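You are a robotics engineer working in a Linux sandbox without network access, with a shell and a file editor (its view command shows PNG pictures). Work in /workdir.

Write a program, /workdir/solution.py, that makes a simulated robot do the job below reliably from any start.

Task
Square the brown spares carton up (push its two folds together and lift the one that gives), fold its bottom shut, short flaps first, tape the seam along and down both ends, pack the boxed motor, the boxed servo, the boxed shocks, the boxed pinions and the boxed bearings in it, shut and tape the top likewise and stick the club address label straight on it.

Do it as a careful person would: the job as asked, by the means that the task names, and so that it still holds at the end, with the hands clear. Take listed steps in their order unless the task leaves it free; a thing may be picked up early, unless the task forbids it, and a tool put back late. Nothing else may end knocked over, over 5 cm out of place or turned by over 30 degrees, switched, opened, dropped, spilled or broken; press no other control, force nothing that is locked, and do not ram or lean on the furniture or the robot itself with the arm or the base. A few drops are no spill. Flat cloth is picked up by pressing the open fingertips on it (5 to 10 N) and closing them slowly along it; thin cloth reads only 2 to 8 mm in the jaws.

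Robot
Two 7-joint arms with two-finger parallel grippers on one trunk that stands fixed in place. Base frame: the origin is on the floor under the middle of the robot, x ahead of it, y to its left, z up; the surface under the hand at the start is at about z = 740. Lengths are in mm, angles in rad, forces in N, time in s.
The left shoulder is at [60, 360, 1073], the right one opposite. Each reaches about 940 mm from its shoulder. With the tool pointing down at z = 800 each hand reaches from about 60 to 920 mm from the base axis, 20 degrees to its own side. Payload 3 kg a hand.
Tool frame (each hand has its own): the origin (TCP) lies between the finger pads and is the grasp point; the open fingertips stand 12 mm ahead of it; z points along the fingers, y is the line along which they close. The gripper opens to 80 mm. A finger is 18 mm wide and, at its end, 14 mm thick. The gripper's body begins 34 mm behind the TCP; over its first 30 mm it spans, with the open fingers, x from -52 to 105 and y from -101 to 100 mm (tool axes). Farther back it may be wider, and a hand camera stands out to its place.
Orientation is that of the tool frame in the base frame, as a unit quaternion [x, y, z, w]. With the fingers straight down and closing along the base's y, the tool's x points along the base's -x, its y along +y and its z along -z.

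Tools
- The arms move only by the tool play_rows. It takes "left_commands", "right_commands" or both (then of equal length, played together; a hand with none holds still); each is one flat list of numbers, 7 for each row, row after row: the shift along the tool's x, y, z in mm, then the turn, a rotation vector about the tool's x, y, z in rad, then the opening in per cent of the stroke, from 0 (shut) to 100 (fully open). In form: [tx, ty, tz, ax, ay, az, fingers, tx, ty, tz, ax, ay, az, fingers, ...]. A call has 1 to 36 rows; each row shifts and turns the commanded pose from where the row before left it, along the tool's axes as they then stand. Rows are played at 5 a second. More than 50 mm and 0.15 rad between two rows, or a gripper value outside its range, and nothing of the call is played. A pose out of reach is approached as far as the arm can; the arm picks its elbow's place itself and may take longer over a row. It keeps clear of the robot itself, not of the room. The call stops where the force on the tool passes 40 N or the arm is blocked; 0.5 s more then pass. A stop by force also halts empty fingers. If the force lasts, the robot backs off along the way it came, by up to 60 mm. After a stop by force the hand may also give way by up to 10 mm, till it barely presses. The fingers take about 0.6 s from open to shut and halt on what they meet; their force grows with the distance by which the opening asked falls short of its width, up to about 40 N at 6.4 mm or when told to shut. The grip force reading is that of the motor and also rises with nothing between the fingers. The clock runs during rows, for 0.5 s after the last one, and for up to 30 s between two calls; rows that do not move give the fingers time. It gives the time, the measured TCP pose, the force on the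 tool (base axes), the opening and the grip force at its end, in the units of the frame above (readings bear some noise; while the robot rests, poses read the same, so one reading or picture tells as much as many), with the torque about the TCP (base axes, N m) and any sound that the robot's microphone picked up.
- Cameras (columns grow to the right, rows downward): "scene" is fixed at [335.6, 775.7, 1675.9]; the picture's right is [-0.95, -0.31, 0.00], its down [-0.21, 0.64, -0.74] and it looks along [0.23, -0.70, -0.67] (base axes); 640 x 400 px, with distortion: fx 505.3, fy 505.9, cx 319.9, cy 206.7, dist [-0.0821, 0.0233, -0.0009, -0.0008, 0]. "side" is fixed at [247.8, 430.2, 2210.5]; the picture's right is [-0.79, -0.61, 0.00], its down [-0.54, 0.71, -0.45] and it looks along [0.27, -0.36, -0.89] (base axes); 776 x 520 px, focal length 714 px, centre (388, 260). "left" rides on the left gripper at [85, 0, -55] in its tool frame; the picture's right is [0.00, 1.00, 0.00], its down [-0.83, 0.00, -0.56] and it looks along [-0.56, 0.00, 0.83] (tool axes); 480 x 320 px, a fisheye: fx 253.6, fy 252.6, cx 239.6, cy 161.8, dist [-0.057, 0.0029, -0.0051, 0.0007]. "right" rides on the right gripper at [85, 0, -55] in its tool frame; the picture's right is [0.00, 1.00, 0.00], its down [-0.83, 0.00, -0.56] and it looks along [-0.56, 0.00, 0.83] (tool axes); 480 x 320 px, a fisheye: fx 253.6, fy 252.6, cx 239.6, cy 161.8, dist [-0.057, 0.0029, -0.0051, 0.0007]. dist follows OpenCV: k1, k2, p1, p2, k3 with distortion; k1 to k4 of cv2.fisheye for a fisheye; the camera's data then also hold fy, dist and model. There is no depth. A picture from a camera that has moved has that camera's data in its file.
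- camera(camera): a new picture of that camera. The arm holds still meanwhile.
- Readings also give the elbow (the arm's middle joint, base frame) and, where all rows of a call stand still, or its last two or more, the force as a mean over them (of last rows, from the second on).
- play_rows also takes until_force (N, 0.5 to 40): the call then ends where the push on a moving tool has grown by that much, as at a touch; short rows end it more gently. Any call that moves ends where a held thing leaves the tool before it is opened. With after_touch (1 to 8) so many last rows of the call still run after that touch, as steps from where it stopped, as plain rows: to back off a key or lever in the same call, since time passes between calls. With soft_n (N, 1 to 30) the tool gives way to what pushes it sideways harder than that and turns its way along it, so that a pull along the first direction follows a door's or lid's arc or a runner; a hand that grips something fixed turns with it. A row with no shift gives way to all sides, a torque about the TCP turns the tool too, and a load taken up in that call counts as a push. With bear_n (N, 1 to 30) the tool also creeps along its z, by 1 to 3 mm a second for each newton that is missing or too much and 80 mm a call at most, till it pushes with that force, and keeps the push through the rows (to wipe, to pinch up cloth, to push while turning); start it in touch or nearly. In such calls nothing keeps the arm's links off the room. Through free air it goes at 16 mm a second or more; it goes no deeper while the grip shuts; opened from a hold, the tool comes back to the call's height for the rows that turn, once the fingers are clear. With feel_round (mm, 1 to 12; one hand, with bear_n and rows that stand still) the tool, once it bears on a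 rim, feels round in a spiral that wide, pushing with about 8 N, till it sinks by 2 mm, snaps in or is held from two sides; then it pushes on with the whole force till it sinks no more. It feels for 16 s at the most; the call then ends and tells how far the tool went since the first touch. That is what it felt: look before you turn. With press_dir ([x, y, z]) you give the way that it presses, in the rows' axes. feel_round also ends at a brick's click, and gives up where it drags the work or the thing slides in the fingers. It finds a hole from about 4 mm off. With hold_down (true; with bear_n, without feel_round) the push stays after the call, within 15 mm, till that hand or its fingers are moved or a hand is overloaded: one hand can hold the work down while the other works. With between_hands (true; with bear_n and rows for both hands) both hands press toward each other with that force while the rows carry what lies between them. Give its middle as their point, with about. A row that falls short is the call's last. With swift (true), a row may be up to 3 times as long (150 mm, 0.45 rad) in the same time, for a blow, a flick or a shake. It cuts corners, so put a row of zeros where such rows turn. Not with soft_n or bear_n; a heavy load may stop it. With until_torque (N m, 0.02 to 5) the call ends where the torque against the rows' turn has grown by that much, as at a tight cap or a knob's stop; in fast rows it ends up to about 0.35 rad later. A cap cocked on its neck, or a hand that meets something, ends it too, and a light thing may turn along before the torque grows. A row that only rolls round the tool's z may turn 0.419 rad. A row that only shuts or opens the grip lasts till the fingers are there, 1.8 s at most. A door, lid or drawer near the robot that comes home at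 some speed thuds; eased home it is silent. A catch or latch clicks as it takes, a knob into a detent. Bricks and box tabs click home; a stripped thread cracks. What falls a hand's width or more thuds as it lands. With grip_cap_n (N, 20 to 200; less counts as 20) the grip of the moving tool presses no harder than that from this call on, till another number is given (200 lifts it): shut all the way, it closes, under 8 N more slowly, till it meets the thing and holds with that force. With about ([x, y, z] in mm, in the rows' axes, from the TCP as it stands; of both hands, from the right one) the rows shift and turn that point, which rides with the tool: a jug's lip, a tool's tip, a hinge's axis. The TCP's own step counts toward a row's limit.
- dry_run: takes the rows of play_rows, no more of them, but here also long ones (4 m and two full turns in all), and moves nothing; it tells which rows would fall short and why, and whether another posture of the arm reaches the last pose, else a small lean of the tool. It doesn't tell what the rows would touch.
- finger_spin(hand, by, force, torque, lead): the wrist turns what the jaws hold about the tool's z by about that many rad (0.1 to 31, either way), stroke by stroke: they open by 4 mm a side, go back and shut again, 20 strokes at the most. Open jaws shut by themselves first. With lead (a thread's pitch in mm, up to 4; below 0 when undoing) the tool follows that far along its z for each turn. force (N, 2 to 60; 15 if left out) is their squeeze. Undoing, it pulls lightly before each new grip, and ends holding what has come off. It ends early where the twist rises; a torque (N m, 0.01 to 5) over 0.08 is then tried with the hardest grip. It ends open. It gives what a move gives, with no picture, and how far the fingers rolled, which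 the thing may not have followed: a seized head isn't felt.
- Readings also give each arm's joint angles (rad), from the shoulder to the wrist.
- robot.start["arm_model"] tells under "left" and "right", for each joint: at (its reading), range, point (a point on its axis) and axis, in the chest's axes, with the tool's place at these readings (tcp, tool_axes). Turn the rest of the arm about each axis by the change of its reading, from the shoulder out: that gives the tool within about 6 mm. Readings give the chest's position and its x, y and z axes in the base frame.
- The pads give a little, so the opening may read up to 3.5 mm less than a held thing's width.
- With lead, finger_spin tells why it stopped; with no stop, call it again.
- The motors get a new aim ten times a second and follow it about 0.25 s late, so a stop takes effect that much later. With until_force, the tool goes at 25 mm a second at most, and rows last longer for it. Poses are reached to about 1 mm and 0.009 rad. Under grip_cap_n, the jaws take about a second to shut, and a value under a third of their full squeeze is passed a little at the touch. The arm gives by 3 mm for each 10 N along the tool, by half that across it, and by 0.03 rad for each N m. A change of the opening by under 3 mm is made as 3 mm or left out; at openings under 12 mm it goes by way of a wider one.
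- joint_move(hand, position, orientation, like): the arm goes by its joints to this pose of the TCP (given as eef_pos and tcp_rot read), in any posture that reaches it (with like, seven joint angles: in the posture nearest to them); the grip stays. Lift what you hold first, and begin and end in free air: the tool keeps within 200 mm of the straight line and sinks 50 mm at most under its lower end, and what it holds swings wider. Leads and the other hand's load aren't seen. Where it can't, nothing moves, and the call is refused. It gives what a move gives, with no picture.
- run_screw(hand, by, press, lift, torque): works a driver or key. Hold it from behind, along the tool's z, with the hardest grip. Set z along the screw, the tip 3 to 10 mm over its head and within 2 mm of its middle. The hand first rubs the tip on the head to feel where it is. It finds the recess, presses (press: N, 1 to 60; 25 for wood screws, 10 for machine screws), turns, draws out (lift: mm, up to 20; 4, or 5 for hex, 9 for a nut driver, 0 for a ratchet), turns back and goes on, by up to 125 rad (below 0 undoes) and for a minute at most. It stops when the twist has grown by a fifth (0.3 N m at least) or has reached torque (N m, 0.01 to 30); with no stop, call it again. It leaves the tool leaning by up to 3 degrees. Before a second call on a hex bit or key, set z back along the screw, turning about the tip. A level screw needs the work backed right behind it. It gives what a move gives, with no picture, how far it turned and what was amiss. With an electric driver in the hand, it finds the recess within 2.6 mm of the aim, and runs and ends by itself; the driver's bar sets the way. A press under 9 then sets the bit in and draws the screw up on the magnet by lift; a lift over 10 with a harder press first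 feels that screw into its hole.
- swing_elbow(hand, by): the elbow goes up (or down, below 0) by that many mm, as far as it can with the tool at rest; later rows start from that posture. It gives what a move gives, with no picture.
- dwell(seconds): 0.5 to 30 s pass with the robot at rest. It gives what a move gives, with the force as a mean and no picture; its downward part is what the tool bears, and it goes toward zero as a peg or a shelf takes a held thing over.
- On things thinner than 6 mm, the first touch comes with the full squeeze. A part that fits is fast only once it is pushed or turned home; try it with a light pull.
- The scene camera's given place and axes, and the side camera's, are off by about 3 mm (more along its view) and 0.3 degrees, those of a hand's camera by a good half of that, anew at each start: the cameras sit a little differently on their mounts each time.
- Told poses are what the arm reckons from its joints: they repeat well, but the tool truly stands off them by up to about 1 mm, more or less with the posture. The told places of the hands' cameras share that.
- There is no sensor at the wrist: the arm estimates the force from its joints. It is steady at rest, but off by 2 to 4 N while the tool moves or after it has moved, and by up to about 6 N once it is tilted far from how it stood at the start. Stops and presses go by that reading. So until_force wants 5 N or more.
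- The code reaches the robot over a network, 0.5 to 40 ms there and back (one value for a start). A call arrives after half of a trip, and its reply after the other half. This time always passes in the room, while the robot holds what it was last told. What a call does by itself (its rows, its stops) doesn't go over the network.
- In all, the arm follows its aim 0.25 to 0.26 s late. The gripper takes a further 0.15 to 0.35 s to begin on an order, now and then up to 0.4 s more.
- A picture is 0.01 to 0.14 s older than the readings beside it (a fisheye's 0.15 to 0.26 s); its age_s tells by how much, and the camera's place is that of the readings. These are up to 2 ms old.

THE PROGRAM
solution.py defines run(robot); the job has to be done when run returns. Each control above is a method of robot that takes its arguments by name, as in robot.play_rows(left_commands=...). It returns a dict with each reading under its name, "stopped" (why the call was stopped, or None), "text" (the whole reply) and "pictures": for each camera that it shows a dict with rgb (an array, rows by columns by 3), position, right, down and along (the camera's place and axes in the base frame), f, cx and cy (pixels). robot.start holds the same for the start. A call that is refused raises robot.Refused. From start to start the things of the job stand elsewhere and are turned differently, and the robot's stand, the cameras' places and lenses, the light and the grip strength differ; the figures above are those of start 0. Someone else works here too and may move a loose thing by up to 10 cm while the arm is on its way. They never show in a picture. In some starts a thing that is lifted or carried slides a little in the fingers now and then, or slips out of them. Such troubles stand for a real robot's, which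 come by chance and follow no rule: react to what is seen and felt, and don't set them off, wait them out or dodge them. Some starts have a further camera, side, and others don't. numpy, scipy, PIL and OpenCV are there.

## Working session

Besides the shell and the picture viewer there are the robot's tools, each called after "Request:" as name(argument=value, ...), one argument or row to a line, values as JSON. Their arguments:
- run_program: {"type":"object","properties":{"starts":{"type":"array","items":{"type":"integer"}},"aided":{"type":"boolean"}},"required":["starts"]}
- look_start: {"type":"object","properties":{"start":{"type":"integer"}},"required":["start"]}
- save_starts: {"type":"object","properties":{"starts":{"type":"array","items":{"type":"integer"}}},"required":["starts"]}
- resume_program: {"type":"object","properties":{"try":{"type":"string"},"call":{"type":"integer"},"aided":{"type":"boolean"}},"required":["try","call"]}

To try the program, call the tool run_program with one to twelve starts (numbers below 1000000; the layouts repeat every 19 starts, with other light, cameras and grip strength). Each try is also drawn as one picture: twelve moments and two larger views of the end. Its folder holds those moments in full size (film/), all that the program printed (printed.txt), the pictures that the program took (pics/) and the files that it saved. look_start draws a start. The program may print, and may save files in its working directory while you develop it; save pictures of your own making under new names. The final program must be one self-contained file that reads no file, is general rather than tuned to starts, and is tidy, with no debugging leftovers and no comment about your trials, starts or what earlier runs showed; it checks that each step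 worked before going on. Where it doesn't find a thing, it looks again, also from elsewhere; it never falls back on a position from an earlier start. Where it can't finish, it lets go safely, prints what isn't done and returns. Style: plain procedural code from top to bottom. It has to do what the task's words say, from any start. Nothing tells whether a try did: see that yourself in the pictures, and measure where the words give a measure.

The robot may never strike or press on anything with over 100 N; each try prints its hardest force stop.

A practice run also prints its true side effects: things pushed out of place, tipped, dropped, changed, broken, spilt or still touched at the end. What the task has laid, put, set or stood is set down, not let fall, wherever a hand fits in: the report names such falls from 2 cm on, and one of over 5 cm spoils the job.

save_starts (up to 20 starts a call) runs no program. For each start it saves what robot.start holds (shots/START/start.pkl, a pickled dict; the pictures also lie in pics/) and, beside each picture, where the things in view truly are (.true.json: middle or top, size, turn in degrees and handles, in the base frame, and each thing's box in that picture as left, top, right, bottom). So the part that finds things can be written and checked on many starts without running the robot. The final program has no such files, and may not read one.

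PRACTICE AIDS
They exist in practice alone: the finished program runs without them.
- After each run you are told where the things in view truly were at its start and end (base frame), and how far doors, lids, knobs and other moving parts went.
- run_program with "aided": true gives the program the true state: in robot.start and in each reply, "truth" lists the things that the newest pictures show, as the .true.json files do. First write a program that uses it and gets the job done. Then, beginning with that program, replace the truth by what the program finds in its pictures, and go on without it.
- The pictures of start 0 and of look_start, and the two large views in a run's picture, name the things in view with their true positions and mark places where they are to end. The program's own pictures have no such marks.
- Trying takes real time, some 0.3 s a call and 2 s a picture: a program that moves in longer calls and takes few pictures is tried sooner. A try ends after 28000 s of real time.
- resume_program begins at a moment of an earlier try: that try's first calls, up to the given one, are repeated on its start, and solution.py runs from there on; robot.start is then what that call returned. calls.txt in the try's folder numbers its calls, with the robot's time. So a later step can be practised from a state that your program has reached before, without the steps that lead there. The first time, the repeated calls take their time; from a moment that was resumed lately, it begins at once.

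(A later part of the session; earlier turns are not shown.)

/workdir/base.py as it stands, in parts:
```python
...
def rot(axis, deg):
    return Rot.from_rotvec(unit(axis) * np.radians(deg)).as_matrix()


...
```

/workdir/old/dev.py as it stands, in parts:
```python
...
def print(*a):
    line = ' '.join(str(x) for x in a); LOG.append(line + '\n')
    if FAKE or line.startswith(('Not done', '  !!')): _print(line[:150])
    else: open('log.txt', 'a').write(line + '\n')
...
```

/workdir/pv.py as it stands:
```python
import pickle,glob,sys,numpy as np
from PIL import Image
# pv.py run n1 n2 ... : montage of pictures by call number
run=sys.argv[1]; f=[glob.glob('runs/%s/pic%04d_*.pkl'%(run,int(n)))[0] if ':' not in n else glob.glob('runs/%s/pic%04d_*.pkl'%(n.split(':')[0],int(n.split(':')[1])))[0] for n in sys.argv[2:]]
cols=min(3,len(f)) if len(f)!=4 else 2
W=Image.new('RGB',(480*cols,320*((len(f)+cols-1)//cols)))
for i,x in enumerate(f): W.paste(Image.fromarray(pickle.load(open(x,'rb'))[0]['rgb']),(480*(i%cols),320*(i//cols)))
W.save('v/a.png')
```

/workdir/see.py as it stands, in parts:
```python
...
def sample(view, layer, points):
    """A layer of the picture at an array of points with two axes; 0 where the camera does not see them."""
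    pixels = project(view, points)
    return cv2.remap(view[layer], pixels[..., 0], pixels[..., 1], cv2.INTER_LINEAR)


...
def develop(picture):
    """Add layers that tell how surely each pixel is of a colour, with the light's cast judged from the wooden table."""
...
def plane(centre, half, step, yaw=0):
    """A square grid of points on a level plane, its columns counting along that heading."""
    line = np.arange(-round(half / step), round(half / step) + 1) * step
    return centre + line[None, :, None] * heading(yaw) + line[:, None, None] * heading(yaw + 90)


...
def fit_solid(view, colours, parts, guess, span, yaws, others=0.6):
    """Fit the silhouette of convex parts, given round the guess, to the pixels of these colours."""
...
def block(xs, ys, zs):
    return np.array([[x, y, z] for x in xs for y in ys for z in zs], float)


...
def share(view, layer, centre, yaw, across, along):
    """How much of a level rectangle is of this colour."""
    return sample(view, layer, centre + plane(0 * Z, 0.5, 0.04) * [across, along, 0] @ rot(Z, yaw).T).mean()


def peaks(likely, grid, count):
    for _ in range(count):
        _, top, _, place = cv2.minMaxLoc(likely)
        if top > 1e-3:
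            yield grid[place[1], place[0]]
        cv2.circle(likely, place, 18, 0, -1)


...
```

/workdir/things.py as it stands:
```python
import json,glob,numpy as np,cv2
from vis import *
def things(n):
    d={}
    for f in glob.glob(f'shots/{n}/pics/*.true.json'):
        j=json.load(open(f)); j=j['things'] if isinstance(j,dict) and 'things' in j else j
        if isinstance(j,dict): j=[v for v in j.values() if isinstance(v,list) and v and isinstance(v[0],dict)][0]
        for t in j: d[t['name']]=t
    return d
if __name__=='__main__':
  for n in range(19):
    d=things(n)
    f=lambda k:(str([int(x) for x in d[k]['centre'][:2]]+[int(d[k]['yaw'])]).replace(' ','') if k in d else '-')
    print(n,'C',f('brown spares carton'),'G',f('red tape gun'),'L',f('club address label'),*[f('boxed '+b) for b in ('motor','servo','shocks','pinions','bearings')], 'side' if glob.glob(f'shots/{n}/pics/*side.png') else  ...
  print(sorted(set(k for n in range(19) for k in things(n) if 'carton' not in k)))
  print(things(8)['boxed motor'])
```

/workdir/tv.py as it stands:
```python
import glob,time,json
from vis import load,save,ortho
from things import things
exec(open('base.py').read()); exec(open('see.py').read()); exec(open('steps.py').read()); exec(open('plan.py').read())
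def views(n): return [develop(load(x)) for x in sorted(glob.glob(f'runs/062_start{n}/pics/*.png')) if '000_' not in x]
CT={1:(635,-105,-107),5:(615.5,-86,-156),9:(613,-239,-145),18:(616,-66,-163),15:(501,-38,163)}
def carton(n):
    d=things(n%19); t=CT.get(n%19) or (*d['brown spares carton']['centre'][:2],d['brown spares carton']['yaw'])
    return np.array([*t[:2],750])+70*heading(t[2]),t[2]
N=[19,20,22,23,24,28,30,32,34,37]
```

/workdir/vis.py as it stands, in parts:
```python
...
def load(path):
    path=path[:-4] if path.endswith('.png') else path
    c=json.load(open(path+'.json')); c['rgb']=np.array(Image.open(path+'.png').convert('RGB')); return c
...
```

```bash
cd /workdir && grep -v '^ ' runs/068_start8/log.txt | cut -c1-170; python3 pv.py 068_start8 3 4 8 9 214 215 487 488; ls runs/068_start8 | head -80 | tr '\n' ' '
```

```text
== 0 find the things call 0  01:34:35
* boxed motor [483. 189.] 128 0.86 err (array([-0.,  1.]), 0)
* boxed servo [608. 141.] 142 0.81 err (array([ 3., -1.]), 1)
* boxed shocks [712. 100.] 33 0.88 err (array([ 2., -3.]), -1)
* boxed pinions [420.  67.] 40 0.75 err (array([1., 2.]), -3)
* boxed bearings [763. -77.] 108 0.73 err (array([ 1., -5.]), 1)
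* red tape gun [ 674. -401.] 11 0.7 err (array([ 0., -3.]), 1)
* club address label [ 889. -188.] 4 0.79 err (array([  41., -341.]), 3)
* carton [ 549. -153.  750.] -92.0 0.21 (750, 0, 0, 0) err (array([ 2., -1.,  0.]), np.float64(0.0)) 2.2s
* carton [ 547. -151.  750.] -92.0 0.23 (750, 0, 0, 0) err (array([1., 1., 0.]), np.float64(0.0)) 2.1s
== 1 make room call 10  01:35:09
* boxed pinions [421.  64.] 42 0.87 err (array([ 2., -1.]), 0)
* boxed shocks [709. 104.] 34 0.94 err (array([-1.,  1.]), 0)
* boxed motor [484. 190.] 128 0.93 err (array([1., 2.]), 0)
* boxed servo [606. 144.] 141 0.9 err (array([1., 2.]), 0)
* boxed bearings [764. -73.] 106 0.8 err (array([ 2., -1.]), -1)
== 2 square the carton up call 80  01:38:03
* carton [ 547. -153.  750.] -91.7 0.26 (750, 0, 0, 0) err (array([ 1., -1.,  0.]), np.float64(0.3)) 1.0s
* carton [551. -84. 888.] -92.3 0.23 (888, 0, 0, 0) err (array([ 2., -2.,  0.]), np.float64(-0.3)) 1.1s
== 3 stand it bottom up call 104  01:39:06
* carton [561. -78. 912.] -92.0 0.23 (912, 0, 0, 0) err (array([ 3., -2.,  0.]), np.float64(-0.0)) 1.5s
* carton [546. -76. 912.] -1.0 0.3 (912, 0, 0, 8) err (array([ 1., -3.,  0.]), np.float64(-1.0)) 1.6s
== 4 open the bottom flaps call 129  01:40:10
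* carton [547. -81. 912.] -1.7 0.29 (912, -46, 0, 4) err (array([ 2., -1.,  0.]), np.float64(0.3)) 1.9s
== 5 fold the bottom call 140  01:40:34
* carton [547. -80. 912.] -0.7 0.31 (912, -46, 88, 0) err (array([ 1., -1.,  0.]), np.float64(0.3)) 2.6s
* carton [549. -74. 912.] -1.3 0.24 (912, 52, 88, 0) err (array([ 1., -0.,  0.]), np.float64(-0.3)) 2.2s
== 6 tape the bottom call 166  01:42:19
* red tape gun [ 674. -398.] 10 0.71 err (array([ 0., -0.]), 0)
* carton [549. -25. 912.] -0.3 0.3 (912, 90, 88, 0) err (array([ 1., 48.,  0.]), np.float64(-0.3)) 1.7s
* OVERRIDE (912, 90, 88, 0)
== 7 turn the carton over call 216  01:44:44
* carton [558. -76. 843.] -0.0 0.38 (843, 0, 0, 0) err (array([ 2., -0.,  0.]), np.float64(0.0)) 0.8s
== 8 open the top flaps call 230  01:45:19
* carton [556. -75. 843.] -0.3 0.36 (843, -74, 0, 0) err (array([2., 0., 0.]), np.float64(-0.3)) 1.6s
* carton [556. -76. 843.] -2.0 0.31 (843, -74, -49, 0) err (array([ 3., -1.,  0.]), np.float64(0.0)) 2.1s
== 9 pack the boxes call 256  01:46:37
* boxed motor [370. 182.] 0 0.93 err (array([ 2., -1.]), 0)
* carton [555. -76. 843.] -2.0 0.32 (843, -74, -35, 0) err (array([ 2., -0.,  0.]), np.float64(0.0)) 1.2s
* boxed servo [721. 185.] 135 0.91 err (array([1., 2.]), 0)
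* carton [555. -76. 843.] -2.0 0.32 (843, -74, -35, 0) err (array([ 2., -0.,  0.]), np.float64(0.0)) 1.3s
* boxed shocks [452. 263.] 90 0.93 err (array([ 2., -0.]), 0)
* carton [555. -76. 843.] -1.7 0.31 (843, -74, -35, 0) err (array([ 2., -0.,  0.]), np.float64(0.3)) 1.2s
* boxed pinions [381.  85.] 135 0.85 err (array([1., 1.]), -1)
* carton [555. -76. 843.] -2.0 0.31 (843, -74, -35, 0) err (array([ 2., -0.,  0.]), np.float64(0.0)) 1.2s
* boxed bearings [420. 335.] -3 0.72 err (array([-1.,  2.]), -2)
* carton [555. -76. 843.] -1.7 0.31 (843, -74, -35, 0) err (array([ 2., -0.,  0.]), np.float64(0.3)) 1.3s
== 10 fold the top call 356  01:49:35
* carton [556. -77. 843.] -2.7 0.34 (843, -74, 88, 0) err (array([ 3., -1.,  0.]), np.float64(0.3)) 2.5s
* carton [555. -78. 843.] -2.7 0.26 (843, 40, 88, 0) err (array([1., 0., 0.]), np.float64(0.3)) 2.2s
== 11 tape the top call 383  01:50:59
* red tape gun [ 676. -398.] 11 0.72 err (array([-1., -0.]), 1)
* MISSED use_gun the tape does not take on an end wall
* carton [574. -55. 843.] -2.0 0.15 (843, 90, 88, 0) err (array([5., 0., 0.]), np.float64(0.0)) 1.7s
* red tape gun [ 678. -400.] 11 0.72 err (array([-1.,  0.]), 1)
* carton [572. -56. 843.] -1.7 0.3 (843, 90, 88, 0) err (array([ 2., -0.,  0.]), np.float64(0.3)) 1.6s
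== 12 stick the label on call 489  01:57:54
* FAILED Missed('out of reach')
calls.txt film film.png fit0009.pkl fit0085.pkl fit0103.pkl fit0117.pkl fit0128.pkl fit0139.pkl fit0153.pkl fit0165.pkl fit0215.pkl fit0229.pkl fit0241.pkl fit0255.pkl fit0275.pkl fit0295.pkl fit0315.pkl fit0335.pkl fit0355.pkl fit0369.pkl fit0382.pkl fit0439.pkl fit0488.pkl log.txt pic0004_left.pkl pic0005_right.pkl pic0008_left.pkl pic0009_right.pkl pic0014_left.pkl pic0028_left.pkl pic0042_left.pkl pic0056_left.pkl pic0070_left.pkl pic0084_left.pkl pic0085_right.pkl pic0102_left.pkl pic0103_right.pkl pic0116_left.pkl pic0117_right.pkl pic0127_left.pkl pic0128_right.pkl pic0138_left.pkl pic0139_right.pkl pic0152_left.pkl pic0153_right.pkl pic0164_left.pkl pic0165_right.pkl pic0169_right.pkl pic0178_right.pkl pic0214_left.pkl pic0215_right.pkl pic0228_left.pkl pic0229_right.pkl pic0240_left.pkl pic0241_right.pkl pic0254_left.pkl pic0255_right.pkl pic0260_left.pkl pic0274_left.pkl pic0275_right.pkl pic0280_left.pkl pic0294_left.pkl pic0295_right.pkl pic0300_left.pkl pic0314_left.pkl pic0315_right.pkl pic0320_left.pkl pic0334_left.pkl pic0335_right.pkl pic0340_left.pkl pic0354_left.pkl pic0355_right.pkl pic0368_left.pkl pic0369_right.pkl pic0381_left.pkl pic0382_right.pkl pic0386_right.pkl pic0395_right.pkl pic0438_left.pkl Traceback (most recent call last):
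  File "/workdir/pv.py", line 4, in <module>
    run=sys.argv[1]; f=[glob.glob('runs/%s/pic%04d_*.pkl'%(run,int(n)))[0] if ':' not in n else glob.glob('runs/%s/pic%04d_*.pkl'%(n.split(':')[0],int(n.split(':')[1])))[0] for n in sys.argv[2:]]
                        ~~~~~~~~~~~~~~~~~~~~~~~~~~~~~~~~~~~~~~~~~~~~~~~^^^
IndexError: list index out of range
```

View /workdir/v/a.png

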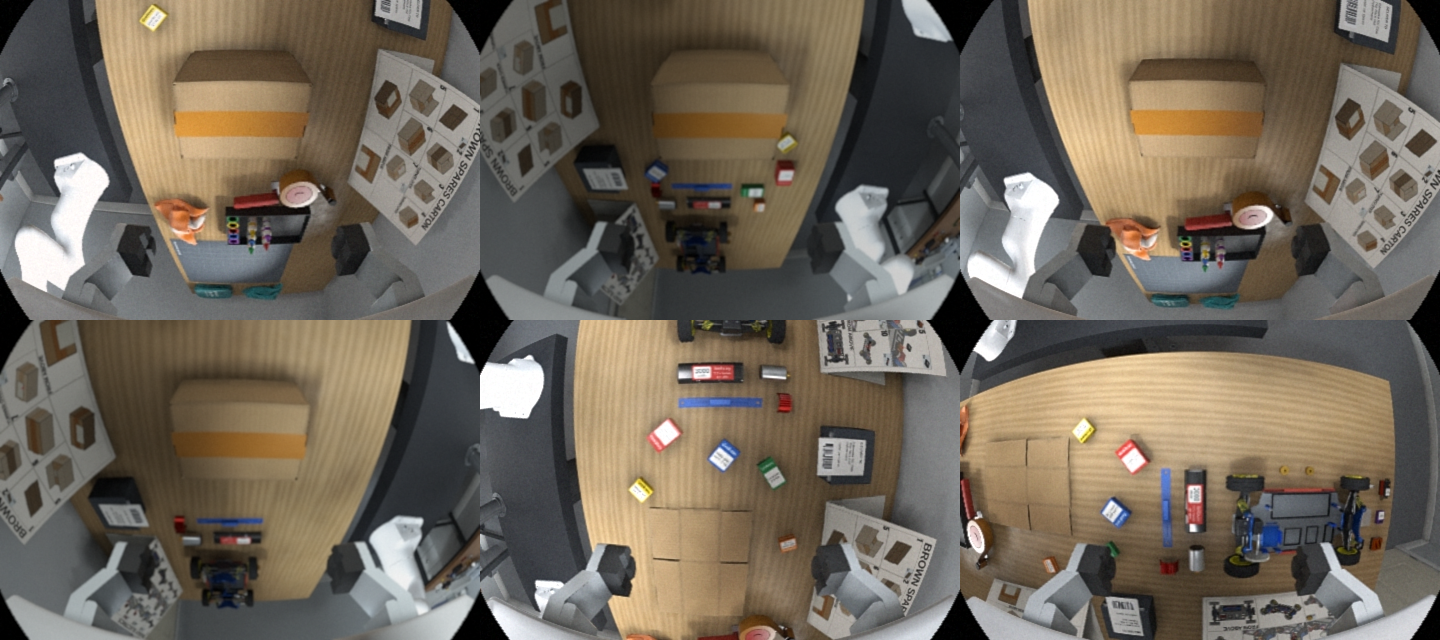

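```bash
cd /workdir && awk '/^== 11/,/^== 12/' runs/068_start8/log.txt | cut -c1-190 | head -112
```

```text
== 11 tape the top call 383  01:50:59
 384 use_gun:3 L-1,0,-1 w80.0 R0,1,1 w80.0 C[552,-150,792] y177 t90 Ktf=33 
 385 use_gun:4 L0,0,-1 w80.0 R1,0,0 w80.0 C[552,-150,792] y177 t90 Ktf=33 
* red tape gun [ 676. -398.] 11 0.72 err (array([-1., -0.]), 1)
 387 take_gun:5 L1,-1,0 w80.0 R0,0,-1 w44.1 C[552,-150,792] y177 t90 ftf=41 
 388 take_gun:6 L0,-1,0 w80.0 R-1,0,0 w44.1 C[552,-150,792] y177 t90 
 389 take_gun:7 L-1,-1,0 w80.0 R0,-1,1 w44.1 C[552,-150,792] y177 t90 
 390 take_gun:9 L0,-1,0 w80.0 R-1,-1,0 w44.1 C[552,-150,792] y177 t90 
 391 take_gun:10 L0,-1,0 w80.0 R0,-1,1 w22.0 C[552,-150,792] y177 t90 
 392 take_gun:13 L0,0,0 w80.0 R-2,-1,-6 w22.0 C[552,-150,792] y177 t90 fbf=90 ftf=41 ltf=90 rtf=87 
 393 take_gun:14 L0,-1,-1 w80.0 R-2,-3,-6 w22.0 C[552,-150,792] y177 t90 Ktf=33 ftf=41 ltf=90 
 394 use_gun:11 L0,-1,-1 w80.0 R-1,-2,-6 w22.0 C[552,-150,792] y177 t90 Ktf=33 ftf=41 ltf=90 
 396 tape:7 L0,-1,-1 w60.0 R0,-2,-5 w22.0 C[552,-150,792] y177 t90 Ktf=33 ftf=41 ltf=90 rbf=90 rtf=87 rw=89 
 397 tape:9 L-2,1,14 w58.9 R0,-2,-6 w22.0 C[541,-134,792] y170 t90 Ktf=88 fbf=90 ftf=78 rbf=90 rtf=90 rw=89 
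 398 tape:12 L1,-1,12 w59.3 R0,-1,-5 w22.0 C[541,-134,792] y170 t90 Ktf=89 fbf=90 ftf=81 rbf=90 rtf=90 rw=89 
 399 tape:13 L1,0,12 w59.3 R0,-2,-6 w22.0 C[541,-134,792] y170 t90 Ktf=89 fbf=90 ftf=81 rbf=90 rtf=90 rw=89 
 400 tape_wall:5 L1,0,12 w59.3 R1,-3,-6 w22.0 C[541,-134,792] y170 t90 Ktf=89 fbf=90 ftf=81 rbf=90 rtf=90 rw=89 
 401 tape_wall:5 L0,0,12 w59.3 R2,-3,-6 w22.0 C[541,-134,792] y170 t90 Ktf=89 fbf=90 ftf=81 rbf=90 rtf=90 rw=89 
 402 tape_wall:5 L0,0,12 w59.3 R2,-2,-6 w22.0 C[541,-134,792] y170 t90 Ktf=89 fbf=90 ftf=81 rbf=90 rtf=90 rw=89 
 403 tape_wall:5 L1,0,12 w59.3 R4,-2,-6 w22.0 C[541,-134,792] y170 t90 Ktf=89 fbf=90 ftf=81 rbf=90 rtf=90 rw=89 heard: rip
 404 tape_wall:7 L0,0,12 w59.3 R3,-4,-7 w22.2 C[541,-134,792] y170 t90 Ktf=89 fbf=90 ftf=82 rbf=90 rtf=90 rw=89 heard: rip, rip
 405 tape:15 L1,-2,10 w59.3 R0,-1,-3 w22.0 C[541,-134,792] y170 t90 Ktf=90 fbf=90 ftf=89 rbf=90 rtf=90 rw=89 
 406 tape:18 L2,-2,10 w59.3 R1,-1,-3 w22.0 C[541,-134,792] y170 t90 Ktf=90 fbf=90 ftf=90 rbf=90 rtf=90 rw=89 
 407 tape:18 L2,-2,10 w59.3 R1,-2,4 w22.0 C[541,-134,792] y170 t90 Ktf=90 fbf=90 ftf=90 rbf=90 rtf=90 rw=89 heard: rip
 408 tape:23 L2,-2,9 w59.3 R2,-2,4 w22.0 C[541,-134,792] y170 t90 Ktf=90 fbf=90 ftf=90 rbf=90 rtf=90 rw=89 heard: rip
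 409 tape:24 L0,-2,-1 w60.0 R2,-2,5 w22.0 C[541,-134,792] y170 t90 Ktf=90 ftf=90 ltf=90 rbf=90 rtf=90 rw=89 
 410 tape:25 L1,-2,-2 w60.0 R1,-3,6 w22.0 C[541,-134,792] y170 t90 Ktf=90 ftf=90 ltf=90 rbf=90 rtf=90 rw=89 
 411 tape:26 L-2,0,0 w60.0 R-1,-3,4 w22.0 C[541,-134,792] y170 t90 Kbf=90 Ktf=90 ftf=90 ltf=90 rtf=90 rw=89 
 412 tape:27 L-5,2,13 w60.2 R0,-3,4 w22.0 C[541,-134,792] y170 t90 Kbf=90 Ktf=90 ftf=90 ltf=90 rtf=90 rw=89 
 413 tape:28 L-5,2,13 w60.2 R2,-3,6 w22.0 C[541,-134,792] y170 t90 Kbf=90 Ktf=90 ftf=90 ltf=90 rtf=90 rw=89 heard: snap
 414 tape:30 L-3,0,14 w60.2 R-5,-1,4 w22.0 C[541,-134,792] y170 t90 Kbf=90 Ktf=90 ftf=90 ltf=90 rtf=90 rw=89 
 415 tape_wall:5 L2,-1,13 w59.5 R-14,-1,8 w22.6 C[545,-133,792] y171 t90 Kbf=90 Ktf=90 ftf=90 ltf=90 rtf=90 rw=89 
 416 tape_wall:5 L3,-2,12 w59.5 R-16,-1,8 w22.6 C[545,-133,792] y171 t90 Kbf=90 Ktf=90 ftf=90 ltf=90 rtf=90 rw=89 
 417 tape_wall:5 L5,-1,12 w59.1 R-17,-2,8 w22.6 C[547,-132,792] y172 t90 Kbf=90 Ktf=90 ftf=90 ltf=90 rtf=90 rw=89 
 418 tape_wall:5 L6,-1,12 w59.1 R-18,-2,8 w22.6 C[548,-132,792] y172 t90 Kbf=90 Ktf=90 ftf=90 ltf=90 rtf=90 rw=89 
 419 tape_wall:5 L5,1,12 w58.7 R-15,-2,7 w22.6 C[551,-131,792] y173 t90 Kbf=90 Ktf=90 ftf=90 ltf=90 rtf=90 rw=89 
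 420 tape_wall:5 L5,1,12 w58.7 R-18,-2,9 w22.6 C[552,-131,792] y173 t90 Kbf=90 Ktf=90 ftf=90 ltf=90 rtf=90 rw=89 
 421 tape_wall:5 L5,0,11 w58.7 R-16,-2,8 w22.6 C[555,-130,792] y174 t90 Kbf=90 Ktf=90 ftf=90 ltf=90 rtf=90 rw=89 
 422 tape_wall:5 L6,0,11 w58.7 R-19,-2,9 w22.6 C[555,-130,792] y174 t90 Kbf=90 Ktf=90 ftf=90 ltf=90 rtf=90 rw=89 
 423 tape_wall:5 L6,1,10 w58.5 R-18,-2,10 w22.6 C[558,-129,792] y176 t90 Kbf=90 Ktf=90 ftf=90 ltf=90 rtf=90 rw=89 
 424 tape_wall:5 L6,2,11 w58.5 R-16,-2,9 w22.6 C[561,-128,792] y177 t90 Kbf=90 Ktf=90 ftf=90 ltf=90 rtf=90 rw=88 
* MISSED use_gun the tape does not take on an end wall
 425 draw_back:6 L-1,0,1 w60.0 R-5,0,-2 w22.4 C[569,-127,792] y178 t90 Kbf=90 Ktf=90 ftf=90 ltf=90 rtf=90 rw=88 
 426 lift_hands:2 L0,-1,0 w60.0 R0,-1,-7 w22.0 C[569,-127,792] y178 t90 Ktf=90 ftf=90 ltf=90 rtf=90 rw=88 
 427 draw_back:9 L-1,-1,1 w60.0 R-1,-1,-6 w22.0 C[569,-127,792] y178 t90 Ktf=90 ftf=90 ltf=90 rtf=90 rw=88 
 428 put_gun:1 L1,-1,0 w60.0 R0,-1,-6 w21.9 C[569,-127,792] y178 t90 Ktf=90 ftf=90 ltf=90 rtf=90 
 429 put_gun:2 L-1,0,1 w60.0 R-1,-2,-4 w21.9 C[569,-127,792] y178 t90 Ktf=90 ftf=90 ltf=90 rtf=90 
 430 put_gun:3 L0,-1,1 w60.0 R-1,1,1 w22.0 C[569,-127,792] y178 t90 Ktf=90 
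 431 put_gun:4 L0,-1,1 w60.0 R0,-1,1 w44.1 C[569,-127,792] y178 t90 Ktf=90 
 432 put_gun:5 L0,0,1 w60.0 R1,0,0 w44.1 C[569,-127,792] y178 t90 Ktf=90 
 433 put_gun:6 L0,-1,1 w60.0 R-1,0,0 w44.1 C[569,-127,792] y178 t90 Ktf=90 
 434 lift_hands:2 L-1,-1,0 w60.0 R0,0,0 w44.1 C[569,-127,792] y178 t90 Ktf=90 ltf=90 rtf=90 
 435 rest:4 L0,0,0 w80.0 R0,-2,0 w80.0 C[569,-127,792] y178 t90 Ktf=90 ftf=90 rtf=90 
 436 find_carton:7 L-1,-1,0 w80.0 R-1,-1,0 w80.0 C[569,-127,792] y178 t90 Kbf=90 Ktf=90 ftf=90 ltf=90 rtf=90 rw=88 
 437 find_carton:8 L0,-1,1 w80.0 R-1,-1,0 w80.0 C[569,-127,792] y178 t90 Kbf=90 Ktf=90 ftf=90 ltf=90 rtf=90 rw=88 
* carton [574. -55. 843.] -2.0 0.15 (843, 90, 88, 0) err (array([5., 0., 0.]), np.float64(0.0)) 1.7s
 440 rest:4 L0,0,0 w80.0 R0,-1,0 w80.0 C[569,-127,792] y178 t90 Ktf=90 ftf=90 rtf=90 
 441 use_gun:3 L-1,0,-1 w80.0 R0,-1,1 w80.0 C[569,-127,792] y178 t90 Ktf=90 
 442 use_gun:4 L-1,0,-1 w80.0 R0,-1,1 w80.0 C[569,-127,792] y178 t90 Ktf=90 
* red tape gun [ 678. -400.] 11 0.72 err (array([-1.,  0.]), 1)
 444 take_gun:5 L0,-1,0 w80.0 R-1,-1,0 w44.1 C[569,-127,792] y178 t90 Ktf=90 
 445 take_gun:6 L0,-1,-1 w80.0 R-1,-1,2 w44.1 C[569,-127,792] y178 t90 
 446 take_gun:7 L0,-1,-1 w80.0 R0,0,2 w44.1 C[569,-127,792] y178 t90 
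 447 take_gun:9 L0,-1,-1 w80.0 R-2,0,0 w44.1 C[569,-127,792] y178 t90 
 448 take_gun:10 L0,-1,-1 w80.0 R-2,1,0 w22.0 C[569,-127,792] y178 t90 
 449 take_gun:13 L-1,0,0 w80.0 R-2,-2,-7 w22.0 C[569,-127,792] y178 t90 fbf=90 ftf=90 ltf=90 rtf=90 
 450 take_gun:14 L0,0,-1 w80.0 R-1,-2,-8 w22.0 C[569,-127,792] y178 t90 Ktf=90 ftf=90 ltf=90 
 451 use_gun:11 L0,-1,-1 w80.0 R0,-2,-7 w22.0 C[569,-127,792] y178 t90 Ktf=90 ftf=90 ltf=90 
 453 tape:7 L0,0,0 w60.0 R-1,-2,-6 w22.0 C[569,-127,792] y178 t90 Ktf=90 ftf=90 ltf=90 rbf=90 rtf=90 rw=88 
 454 tape:9 L-4,3,9 w60.0 R0,-2,-6 w22.0 C[569,-128,792] y178 t90 Kbf=90 Ktf=90 ftf=90 rbf=90 rtf=90 rw=88 
 455 tape:12 L-4,2,8 w60.0 R-1,-3,-6 w22.0 C[569,-128,792] y178 t90 Kbf=90 Ktf=90 ftf=90 rbf=90 rtf=90 rw=88 
 456 tape:13 L-4,3,9 w60.0 R0,-3,-4 w22.0 C[569,-128,792] y178 t90 Kbf=90 Ktf=90 ftf=90 rbf=90 rtf=90 rw=88 
 457 tape_wall:5 L-4,3,9 w60.0 R0,-2,-6 w22.0 C[569,-128,792] y178 t90 Kbf=90 Ktf=90 ftf=90 rbf=90 rtf=90 rw=88 
 458 tape_wall:5 L-4,3,9 w60.0 R3,-2,-7 w22.0 C[569,-128,792] y178 t90 Kbf=90 Ktf=90 ftf=90 rbf=90 rtf=90 rw=88 
 459 tape_wall:5 L-4,3,9 w60.0 R5,-2,-6 w22.0 C[569,-128,792] y178 t90 Kbf=90 Ktf=90 ftf=90 rbf=90 rtf=90 rw=88 heard: rip
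 460 tape_wall:7 L-4,3,9 w60.0 R4,-2,-7 w22.2 C[569,-128,792] y178 t90 Kbf=90 Ktf=90 ftf=90 rbf=90 rtf=90 rw=89 heard: rip, rip
 461 tape:15 L-4,2,9 w60.0 R0,-2,-4 w22.0 C[569,-128,792] y178 t90 Kbf=90 Ktf=90 ftf=90 rbf=90 rtf=90 rw=89 heard: rip
 462 tape:18 L-3,2,9 w60.0 R1,-2,1 w22.0 C[569,-128,792] y178 t90 Kbf=90 Ktf=90 ftf=90 rbf=90 rtf=90 rw=89 
 463 tape:18 L-3,2,9 w60.0 R1,-3,4 w22.0 C[569,-128,792] y178 t90 Kbf=90 Ktf=90 ftf=90 rbf=90 rtf=90 rw=89 
 464 tape:23 L-3,1,8 w60.0 R1,-2,6 w22.0 C[569,-128,792] y178 t90 Kbf=90 Ktf=90 ftf=90 rbf=90 rtf=90 rw=89 heard: rip, rip
 465 tape:24 L0,-2,-1 w60.0 R1,-2,5 w22.0 C[569,-128,792] y178 t90 Ktf=90 ftf=90 ltf=90 rbf=90 rtf=90 rw=89 
 466 tape:25 L0,-1,0 w60.0 R0,-3,6 w22.0 C[569,-128,792] y178 t90 Ktf=90 ftf=90 ltf=90 rbf=90 rtf=90 rw=89 
 467 tape:26 L-1,0,1 w60.0 R-1,-2,6 w22.0 C[569,-128,792] y178 t90 Kbf=90 Ktf=90 ftf=90 ltf=90 rtf=90 
 468 tape:27 L-2,0,15 w60.0 R0,-2,5 w22.0 C[569,-128,792] y178 t90 Kbf=90 Ktf=90 ftf=90 ltf=90 rtf=90 
 469 tape:28 L-2,-1,14 w60.0 R1,-3,6 w22.0 C[569,-128,792] y178 t90 Kbf=90 Ktf=90 ftf=90 ltf=90 rtf=90 heard: rip, rip, rip
 470 tape:30 L-2,-1,14 w60.0 R0,-2,-5 w22.0 C[569,-128,792] y178 t90 Kbf=90 Ktf=90 ftf=90 ltf=90 rtf=90 
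 471 tape_wall:5 L-2,-1,14 w60.0 R-8,-1,-4 w22.0 C[570,-128,792] y178 t90 Kbf=90 Ktf=90 ftf=90 ltf=90 rtf=90 heard: rip
 472 tape_wall:7 L-1,-1,14 w60.0 R-7,-2,-4 w22.4 C[570,-128,792] y178 t90 Kbf=90 Ktf=90 ftf=90 ltf=90 rtf=90 heard: rip, rip, snap, rip
 473 tape:32 L-1,0,14 w60.0 R-1,-2,-6 w22.6 C[570,-128,792] y178 t90 Kbf=90 Ktf=90 ftf=90 ltf=90 rtf=90 heard: rip
 474 tape:33 L-1,0,14 w60.0 R0,-1,-7 w22.6 C[570,-128,792] y178 t90 Kbf=90 Ktf=90 ftf=90 ltf=90 rtf=90 
 475 tape:34 L-1,0,14 w60.0 R-1,-2,-7 w22.0 C[570,-128,792] y178 t90 Kbf=90 Ktf=90 ftf=90 ltf=90 rtf=90 heard: snap
 476 tape:35 L-1,0,2 w60.0 R-1,-2,-7 w22.0 C[570,-128,792] y178 t90 Kbf=90 Ktf=90 ftf=90 ltf=90 rtf=90 
 477 tape:36 L-1,0,2 w60.0 R1,-3,-7 w22.0 C[570,-128,792] y178 t90 Kbf=90 Ktf=90 ftf=90 ltf=90 rtf=90 
 478 put_gun:1 L-1,0,2 w60.0 R0,-2,-6 w22.0 C[570,-128,792] y178 t90 Kbf=90 Ktf=90 ftf=90 ltf=90 rtf=90 
 479 put_gun:2 L-1,-1,1 w60.0 R-2,-1,-3 w22.0 C[570,-128,792] y178 t90 Kbf=90 Ktf=90 ftf=90 ltf=90 rtf=90 
 480 put_gun:3 L0,-1,1 w60.0 R-3,2,2 w21.9 C[570,-128,792] y178 t90 Ktf=90 
 481 put_gun:4 L-1,-1,1 w60.0 R-1,1,3 w43.9 C[570,-128,792] y178 t90 Ktf=90 
 482 put_gun:5 L-1,-1,1 w60.0 R0,0,3 w43.9 C[570,-128,792] y178 t90 Ktf=90 
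 483 put_gun:6 L-1,0,1 w60.0 R1,-1,0 w43.9 C[570,-128,792] y178 t90 Ktf=90 ftf=90 ltf=90 rtf=90 
 484 lift_hands:2 L0,-1,1 w60.0 R0,-1,0 w43.9 C[570,-128,792] y178 t90 Ktf=90 ftf=90 ltf=90 rtf=90 
 485 find_carton:7 L-1,-2,0 w80.0 R0,-1,0 w80.0 C[570,-128,792] y178 t90 Ktf=90 fbf=90 ftf=90 ltf=90 rtf=90 rw=89 
 486 find_carton:8 L-1,-1,1 w80.0 R0,-1,0 w80.0 C[570,-128,792] y178 t90 Ktf=90 fbf=90 ftf=90 ltf=90 rtf=90 rw=89 
* carton [572. -56. 843.] -1.7 0.3 (843, 90, 88, 0) err (array([ 2., -0.,  0.]), np.float64(0.3)) 1.6s
 489 rest:4 L1,0,-1 w80.0 R1,0,0 w80.0 C[570,-128,792] y178 t90 Ktf=90 ftf=90 rtf=90 
== 12 stick the label on call 489  01:57:54
```

```bash
cd /workdir && awk '/^== 6/,/^== 7/' runs/068_start8/log.txt | cut -c1-170
```

```text
== 6 tape the bottom call 166  01:42:19
 167 use_gun:3 L-1,-1,0 w80.0 R0,1,1 w80.0 C[544,-146,861] y-1 t90 Kbf=49 
 168 use_gun:4 L-1,-1,-1 w80.0 R1,1,1 w80.0 C[544,-146,861] y-1 t90 Kbf=49 
* red tape gun [ 674. -398.] 10 0.71 err (array([ 0., -0.]), 0)
 170 take_gun:5 L0,-1,0 w80.0 R1,1,2 w44.1 C[544,-146,861] y-1 t90 Kbf=49 
 171 take_gun:6 L0,0,1 w80.0 R1,0,2 w44.1 C[544,-146,861] y-1 t90 Kbf=49 
 172 take_gun:7 L-1,-1,1 w80.0 R0,1,2 w44.1 C[544,-146,861] y-1 t90 Kbf=49 
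 173 take_gun:9 L-1,-1,1 w80.0 R-1,1,0 w44.1 C[544,-146,861] y-1 t90 Kbf=49 
 174 take_gun:10 L-1,-1,1 w80.0 R0,1,0 w22.0 C[544,-146,861] y-1 t90 Kbf=49 
 175 take_gun:13 L0,-1,-1 w80.0 R0,0,-6 w21.9 C[544,-146,861] y-1 t90 fbf=49 ftf=2 lbf=88 rbf=89 rw=88 
 176 take_gun:14 L0,0,0 w80.0 R0,-1,-6 w21.9 C[544,-146,861] y-1 t90 Kbf=49 fbf=49 lbf=88 rbf=89 rw=88 
 177 use_gun:11 L0,0,0 w80.0 R1,-1,-6 w21.9 C[544,-146,861] y-1 t90 Kbf=49 fbf=49 lbf=88 rbf=89 rw=88 
 179 tape:7 L-1,0,-1 w60.0 R0,-2,-6 w21.9 C[544,-146,861] y-1 t90 Kbf=49 fbf=49 lbf=88 rbf=89 
 180 tape:9 L-1,0,14 w58.7 R0,-2,-6 w21.9 C[544,-147,861] y-1 t90 Kbf=90 fbf=90 lbf=90 rbf=90 
 181 tape:12 L2,0,14 w58.7 R0,-1,-5 w21.9 C[544,-147,861] y-1 t90 Kbf=90 fbf=90 lbf=90 rbf=90 
 182 tape:13 L2,-1,13 w58.9 R1,0,-5 w21.9 C[544,-147,861] y-1 t90 Kbf=90 fbf=90 lbf=90 rbf=90 
 183 tape_wall:5 L2,-1,13 w58.9 R1,-1,-5 w21.9 C[544,-147,861] y-1 t90 Kbf=90 fbf=90 lbf=90 rbf=90 
 184 tape_wall:5 L1,-1,13 w58.9 R2,-1,-5 w21.9 C[544,-147,861] y-1 t90 Kbf=90 fbf=90 lbf=90 rbf=90 
 185 tape_wall:5 L0,0,13 w58.9 R4,-2,-4 w22.0 C[543,-147,862] y-1 t90 Kbf=90 fbf=90 lbf=90 rbf=90 
 186 tape_wall:5 L-1,0,14 w58.9 R6,-1,-4 w22.0 C[543,-147,862] y-1 t90 Kbf=90 fbf=90 lbf=90 rbf=90 heard: rip
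 187 tape_wall:7 L-3,0,14 w58.9 R7,-1,-6 w22.2 C[543,-147,862] y-1 t90 Kbf=90 fbf=90 lbf=90 rbf=90 heard: rip, rip
 188 tape:15 L0,0,15 w59.1 R1,0,-4 w22.0 C[544,-147,861] y-1 t90 Kbf=90 fbf=90 lbf=90 rbf=90 
 189 tape:18 L-1,0,15 w59.1 R1,-1,-2 w22.0 C[544,-147,861] y-1 t90 Kbf=90 fbf=90 lbf=90 rbf=90 
 190 tape:18 L0,0,14 w59.1 R2,-1,3 w22.0 C[544,-147,861] y-1 t90 Kbf=90 fbf=90 lbf=90 rbf=90 heard: rip
 191 tape:23 L1,0,13 w59.1 R2,-1,4 w22.0 C[544,-147,861] y-1 t90 Kbf=90 fbf=90 lbf=90 rbf=90 heard: rip
 192 tape:24 L0,-1,0 w60.0 R2,0,4 w22.0 C[544,-146,861] y-1 t90 Kbf=90 fbf=90 lbf=90 rbf=90 
 193 tape:25 L-1,-1,0 w60.0 R2,-1,4 w22.0 C[544,-146,861] y-1 t90 Kbf=90 Ktf=1 fbf=90 lbf=90 rbf=90 
 194 tape:26 L-2,0,1 w60.0 R2,-1,5 w21.9 C[544,-146,861] y-1 t90 Kbf=90 fbf=90 lbf=90 rbf=90 rw=88 
 195 tape:27 L-5,-1,18 w60.0 R2,-1,3 w21.9 C[544,-146,861] y-1 t90 Kbf=90 fbf=90 lbf=90 rbf=90 rw=88 
 196 tape:28 L-5,-1,18 w60.0 R2,-2,7 w21.9 C[544,-146,861] y-1 t90 Kbf=90 fbf=90 lbf=90 rbf=90 rw=88 heard: rip, rip, rip
 197 tape:30 L-3,-1,18 w60.0 R0,0,-4 w21.9 C[544,-146,861] y-1 t90 Kbf=90 fbf=90 lbf=90 rbf=90 rw=88 
 198 tape_wall:5 L-2,-1,18 w60.0 R-7,0,-2 w22.0 C[546,-146,862] y-1 t90 Kbf=90 fbf=90 lbf=90 rbf=90 rw=88 heard: rip
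 199 tape_wall:7 L0,0,18 w60.0 R-7,0,-4 w22.2 C[547,-146,861] y0 t90 Kbf=90 fbf=90 lbf=90 rbf=90 rw=88 heard: rip, rip
 200 tape:32 L0,0,18 w60.0 R-2,-1,-7 w22.4 C[547,-146,861] y0 t90 Kbf=90 fbf=90 lbf=90 rbf=90 rw=88 
 201 tape:33 L0,0,18 w60.0 R1,-2,-8 w22.4 C[547,-146,861] y0 t90 Kbf=90 fbf=90 lbf=90 rbf=90 rw=88 
 202 tape:34 L-2,0,19 w60.0 R-1,-1,-7 w22.0 C[547,-146,861] y0 t90 Kbf=90 fbf=90 lbf=90 rbf=90 rw=88 heard: snap
 203 tape:35 L0,0,1 w60.0 R0,-1,-7 w22.0 C[546,-145,861] y0 t90 Kbf=90 fbf=90 lbf=90 rbf=90 rw=88 
 204 tape:36 L-1,0,1 w60.0 R-1,0,-6 w22.0 C[546,-145,861] y0 t90 Kbf=90 fbf=90 lbf=90 rbf=90 rw=88 
 205 put_gun:1 L-1,0,1 w60.0 R0,-2,-6 w21.9 C[546,-145,861] y0 t90 Kbf=90 fbf=90 lbf=90 rbf=90 rw=88 
 206 put_gun:2 L0,0,2 w60.0 R-1,0,-4 w21.9 C[546,-145,861] y0 t90 Kbf=90 fbf=90 ftf=1 lbf=90 rbf=90 
 207 put_gun:3 L-1,-1,1 w60.0 R0,1,0 w22.0 C[546,-145,861] y0 t90 Kbf=90 
 208 put_gun:4 L-1,-1,0 w60.0 R0,2,1 w44.1 C[546,-145,861] y0 t90 Kbf=90 
 209 put_gun:5 L-2,0,0 w60.0 R2,1,0 w44.1 C[546,-145,861] y0 t90 Kbf=90 
 210 put_gun:6 L0,1,0 w60.0 R-1,0,0 w44.1 C[546,-145,861] y0 t90 Kbf=90 fbf=90 lbf=90 rbf=90 
 211 lift_hands:2 L-1,0,1 w60.0 R2,2,0 w44.1 C[546,-145,861] y0 t90 Kbf=90 fbf=90 lbf=90 rbf=90 rw=88 
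 212 find_carton:7 L0,-1,0 w80.0 R1,0,1 w80.0 C[546,-145,861] y0 t90 Kbf=90 fbf=90 ftf=1 lbf=90 rbf=90 rw=88 
 213 find_carton:8 L0,0,0 w80.0 R0,0,0 w80.0 C[546,-145,861] y0 t90 Kbf=90 fbf=90 ftf=1 lbf=90 rbf=90 rw=88 
* carton [549. -25. 912.] -0.3 0.3 (912, 90, 88, 0) err (array([ 1., 48.,  0.]), np.float64(-0.3)) 1.7s
* OVERRIDE (912, 90, 88, 0)
 216 rest:4 L-1,0,-1 w80.0 R2,1,1 w80.0 C[546,-145,861] y0 t90 Kbf=90 fbf=90 lbf=90 
== 7 turn the carton over call 216  01:44:44
```

```bash
cd /workdir && cat > t2.py <<'F'
exec(open('tv.py').read())
import pickle
def pk(run,n): 
    v,T=pickle.load(open(glob.glob('runs/%s/pic%04d_*.pkl'%(run,n))[0],'rb')); return develop(v),T
sets=[(n,views(n)[:4],things(n%19).get('club address label')) for n in N]
for run in ('068_start8','068_start24'):
    P=[pk(run,n) for n in (4,5,8,9)]; sets.append((run,[p[0] for p in P],P[-1][1].get('club address label')))
for n,V,t in sets:
    grid=plane(np.array([850,130,815]),290,3.0); out=[]
    for k,view in enumerate(V):
        local = lambda layer, cells: cv2.blur(sample(view, layer, grid), (cells, cells))
        for guess in peaks(local('paper', 23) * local('dark', 47), grid, 2):
            top, yaw, score = fit_solid(view, ('paper',), [block((-57, 57), (-38, 38), (0,))], guess, 40, np.arange(-90, 90, 6.0), 0)
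            d=[share(view,'dark',top+rot(Z,yaw)@[x,y,0],yaw,w,h) for x,y,w,h in ((74,0,18,100),(20,52,100,12),(20,-52,100,12))]
            if score>0.45: out.append('  v%d %s %d s%.2f dark%s err%s'%(k,np.round(top[:2]),yaw,score,np.round(d,2),t and np.round(top-t['centre'])[:2]))
    print(n, t and (t['centre'],t['yaw'])); print('\n'.join(out))
F
python3 t2.py
```

```text
19 ([870.0, 179.0, 815.0], -86.0)
  v0 [944. 442.] 17 s0.69 dark[0.04 0.   0.25] err[ 74. 263.]
  v0 [866. 181.] 4 s0.96 dark[0.87 1.   0.92] err[-4.  2.]
  v1 [1116.  -53.] -84 s0.57 dark[0.05 0.   0.19] err[ 246. -232.]
  v1 [ 942. -173.] 2 s0.74 dark[0.   0.16 0.05] err[  72. -352.]
  v3 [1180.  176.] 16 s0.56 dark[0.07 0.56 0.03] err[310.  -3.]
  v3 [1142.   58.] 57 s0.69 dark[0.04 0.13 0.02] err[ 272. -121.]
20 ([821.0, 106.0, 815.0], -69.0)
  v0 [820. 108.] 21 s0.94 dark[0.92 0.99 0.87] err[-1.  2.]
  v0 [1096.   55.] -23 s0.69 dark[0.13 0.   0.96] err[275. -51.]
  v1 [1065. -162.] 79 s0.70 dark[0.02 0.19 0.  ] err[ 244. -268.]
  v1 [ 903. -194.] -1 s0.76 dark[0.   0.08 0.03] err[  82. -300.]
  v2 [591. 451.] 87 s0.63 dark[0.11 0.   0.  ] err[-230.  345.]
  v2 [823. 444.] -88 s0.56 dark[0.42 0.   0.  ] err[  2. 338.]
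  v3 [1195.  190.] 8 s0.61 dark[0.   0.07 0.11] err[374.  84.]
  v3 [1141.  154.] 41 s0.54 dark[0.03 0.36 0.19] err[320.  48.]
22 ([931.0, 237.0, 815.0], -117.0)
  v0 [999. 459.] 18 s0.71 dark[0.04 0.   0.01] err[ 68. 222.]
  v0 [926. 239.] -26 s0.96 dark[0.81 0.81 1.  ] err[-5.  2.]
  v1 [ 973. -186.] 6 s0.75 dark[0.01 0.03 0.19] err[  42. -423.]
  v1 [1163.   10.] 50 s0.63 dark[0.05 0.1  0.  ] err[ 232. -227.]
  v3 [1165.   89.] -26 s0.61 dark[0.02 0.12 0.01] err[ 234. -148.]
  v3 [1175.   73.] 57 s0.70 dark[0.12 0.22 0.01] err[ 244. -164.]
23 ([824.0, 111.0, 815.0], -73.0)
  v0 [822. 109.] 17 s0.95 dark[0.88 1.   0.84] err[-2. -2.]
  v0 [1095.   31.] -24 s0.70 dark[0.12 0.   0.99] err[271. -80.]
  v1 [1060. -182.] 78 s0.70 dark[0.02 0.21 0.  ] err[ 236. -293.]
  v2 [825. 449.] -88 s0.58 dark[0.37 0.   0.  ] err[  1. 338.]
  v2 [596. 472.] 87 s0.70 dark[0.27 0.   0.15] err[-228.  361.]
  v3 [1120.  154.] 17 s0.64 dark[0.   0.02 0.07] err[296.  43.]
  v3 [1086.    6.] 56 s0.70 dark[0.12 0.22 0.03] err[ 262. -105.]
24 ([817.0, 186.0, 815.0], -97.0)
  v0 [1086.  423.] -40 s0.74 dark[0.44 0.   0.5 ] err[269. 237.]
  v0 [1086.  423.] -40 s0.74 dark[0.45 0.   0.5 ] err[269. 237.]
  v1 [1024. -187.] 84 s0.70 dark[0.03 0.24 0.  ] err[ 207. -373.]
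  v1 [ 887. -223.] -74 s0.70 dark[0.07 0.   0.05] err[  70. -409.]
  v2 [810. 195.] -3 s0.79 dark[0.   0.56 0.  ] err[-7.  9.]
  v2 [815. 464.] 9 s0.54 dark[0.   0.   0.39] err[ -2. 278.]
  v3 [1211.  130.] -66 s0.58 dark[0.   0.   0.07] err[394. -56.]
  v3 [1154.  130.] -55 s0.49 dark[0.08 0.02 0.17] err[337. -56.]
28 ([849.0, 87.0, 815.0], -89.0)
  v0 [849.  88.] 1 s0.93 dark[0.89 1.   0.82] err[0. 1.]
  v0 [1157.  349.] -49 s0.68 dark[0.01 0.   0.26] err[308. 262.]
  v2 [658. 430.] 23 s0.70 dark[0.05 0.11 0.1 ] err[-191.  343.]
  v2 [641. 444.] -90 s0.73 dark[0.1  0.03 0.  ] err[-208.  357.]
  v3 [1113.  132.] 43 s0.66 dark[0.01 0.5  0.  ] err[264.  45.]
  v3 [1113.  -46.] -31 s0.70 dark[0.02 0.04 0.  ] err[ 264. -133.]
30 ([836.0, 22.0, 815.0], -74.0)
  v0 [832.  25.] 16 s0.95 dark[0.89 1.   0.7 ] err[-4.  3.]
  v0 [946. 364.] -56 s0.67 dark[0.4  0.32 0.4 ] err[110. 342.]
  v1 [1146.   -4.] 16 s0.63 dark[0.03 0.15 0.03] err[310. -26.]
  v1 [1039.  -83.] 30 s0.66 dark[0.06 0.19 0.01] err[ 203. -105.]
  v2 [591. 357.] 86 s0.55 dark[0.11 0.02 0.01] err[-245.  335.]
  v2 [825. 332.] 18 s0.55 dark[0.   0.43 0.34] err[-11. 310.]
  v3 [843.   8.] 18 s0.62 dark[0.61 0.   0.55] err[  7. -14.]
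  v3 [841.  11.] 22 s0.62 dark[0.54 0.   0.9 ] err[  5. -11.]
32 ([931.0, 213.0, 815.0], -77.0)
  v0 [988. 444.] -83 s0.71 dark[0.74 0.39 0.72] err[ 57. 231.]
  v0 [934. 211.] 12 s0.95 dark[0.9  1.   0.95] err[ 3. -2.]
  v1 [1121.  -94.] -14 s0.69 dark[0.   0.01 0.04] err[ 190. -307.]
  v1 [1102. -113.] 82 s0.70 dark[0.02 0.25 0.  ] err[ 171. -326.]
  v3 [1106.   74.] 23 s0.72 dark[0.09 0.54 0.04] err[ 175. -139.]
  v3 [1107.   74.] 23 s0.72 dark[0.09 0.54 0.04] err[ 176. -139.]
34 ([802.0, 149.0, 815.0], -92.0)
  v0 [1089.  417.] -40 s0.74 dark[0.41 0.   0.45] err[287. 268.]
  v0 [798. 146.] -2 s0.95 dark[0.86 0.99 0.91] err[-4. -3.]
  v1 [ 863. -202.] 22 s0.74 dark[0.   0.42 0.06] err[  61. -351.]
  v2 [821. 452.] 23 s0.51 dark[0.   0.02 0.28] err[ 19. 303.]
  v2 [818. 372.] 0 s0.50 dark[0.   0.31 0.  ] err[ 16. 223.]
  v3 [1040.   58.] 45 s0.63 dark[0.27 0.58 0.  ] err[238. -91.]
  v3 [1204.  115.] 20 s0.68 dark[0.02 0.16 0.  ] err[402. -34.]
37 ([871.0, 142.0, 815.0], -91.0)
  v0 [933. 397.] -81 s0.68 dark[0.34 0.31 0.66] err[ 62. 255.]
  v0 [870. 144.] -1 s0.94 dark[0.83 1.   0.94] err[-1.  2.]
  v1 [ 912. -185.] 1 s0.77 dark[0.   0.29 0.1 ] err[  41. -327.]
  v1 [ 933. -182.] 68 s0.68 dark[0.17 0.17 0.  ] err[  62. -324.]
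  v3 [1122.   82.] 44 s0.64 dark[0.08 0.43 0.  ] err[251. -60.]
  v3 [1103.   63.] 58 s0.71 dark[0.14 0.47 0.  ] err[232. -79.]
068_start8 ([848.0, 153.0, 815.0], -89.0)
  v0 [1089.  422.] -40 s0.72 dark[0.5 0.  0.5] err[241. 269.]
  v0 [1083.  416.] 11 s0.73 dark[0.07 0.03 0.94] err[235. 263.]
  v1 [ 889. -188.] 4 s0.79 dark[0.   0.5  0.04] err[  41. -341.]
  v1 [ 904. -196.] 74 s0.67 dark[0.4  0.19 0.01] err[  56. -349.]
  v2 [814. 451.] -86 s0.50 dark[0.44 0.   0.  ] err[-34. 298.]
  v3 [1177.   99.] -65 s0.63 dark[0.08 0.09 0.02] err[329. -54.]
  v3 [1042.   59.] 28 s0.64 dark[0.07 0.52 0.01] err[194. -94.]
068_start24 ([817.0, 186.0, 815.0], -97.0)
  v0 [1084.  424.] -40 s0.74 dark[0.46 0.   0.5 ] err[267. 238.]
  v0 [1083.  424.] -40 s0.74 dark[0.47 0.   0.5 ] err[266. 238.]
  v1 [ 887. -223.] -74 s0.69 dark[0.07 0.   0.06] err[  70. -409.]
  v1 [1018. -183.] 74 s0.70 dark[0.01 0.33 0.  ] err[ 201. -369.]
  v2 [803. 189.] -9 s0.76 dark[0.   0.68 0.  ] err[-14.   3.]
  v2 [815. 451.] -88 s0.54 dark[0.41 0.   0.  ] err[ -2. 265.]
  v3 [1162.   54.] 53 s0.61 dark[0.12 0.05 0.33] err[ 345. -132.]
  v3 [1157.   59.] 22 s0.63 dark[0.28 0.05 0.13] err[ 340. -127.]
```

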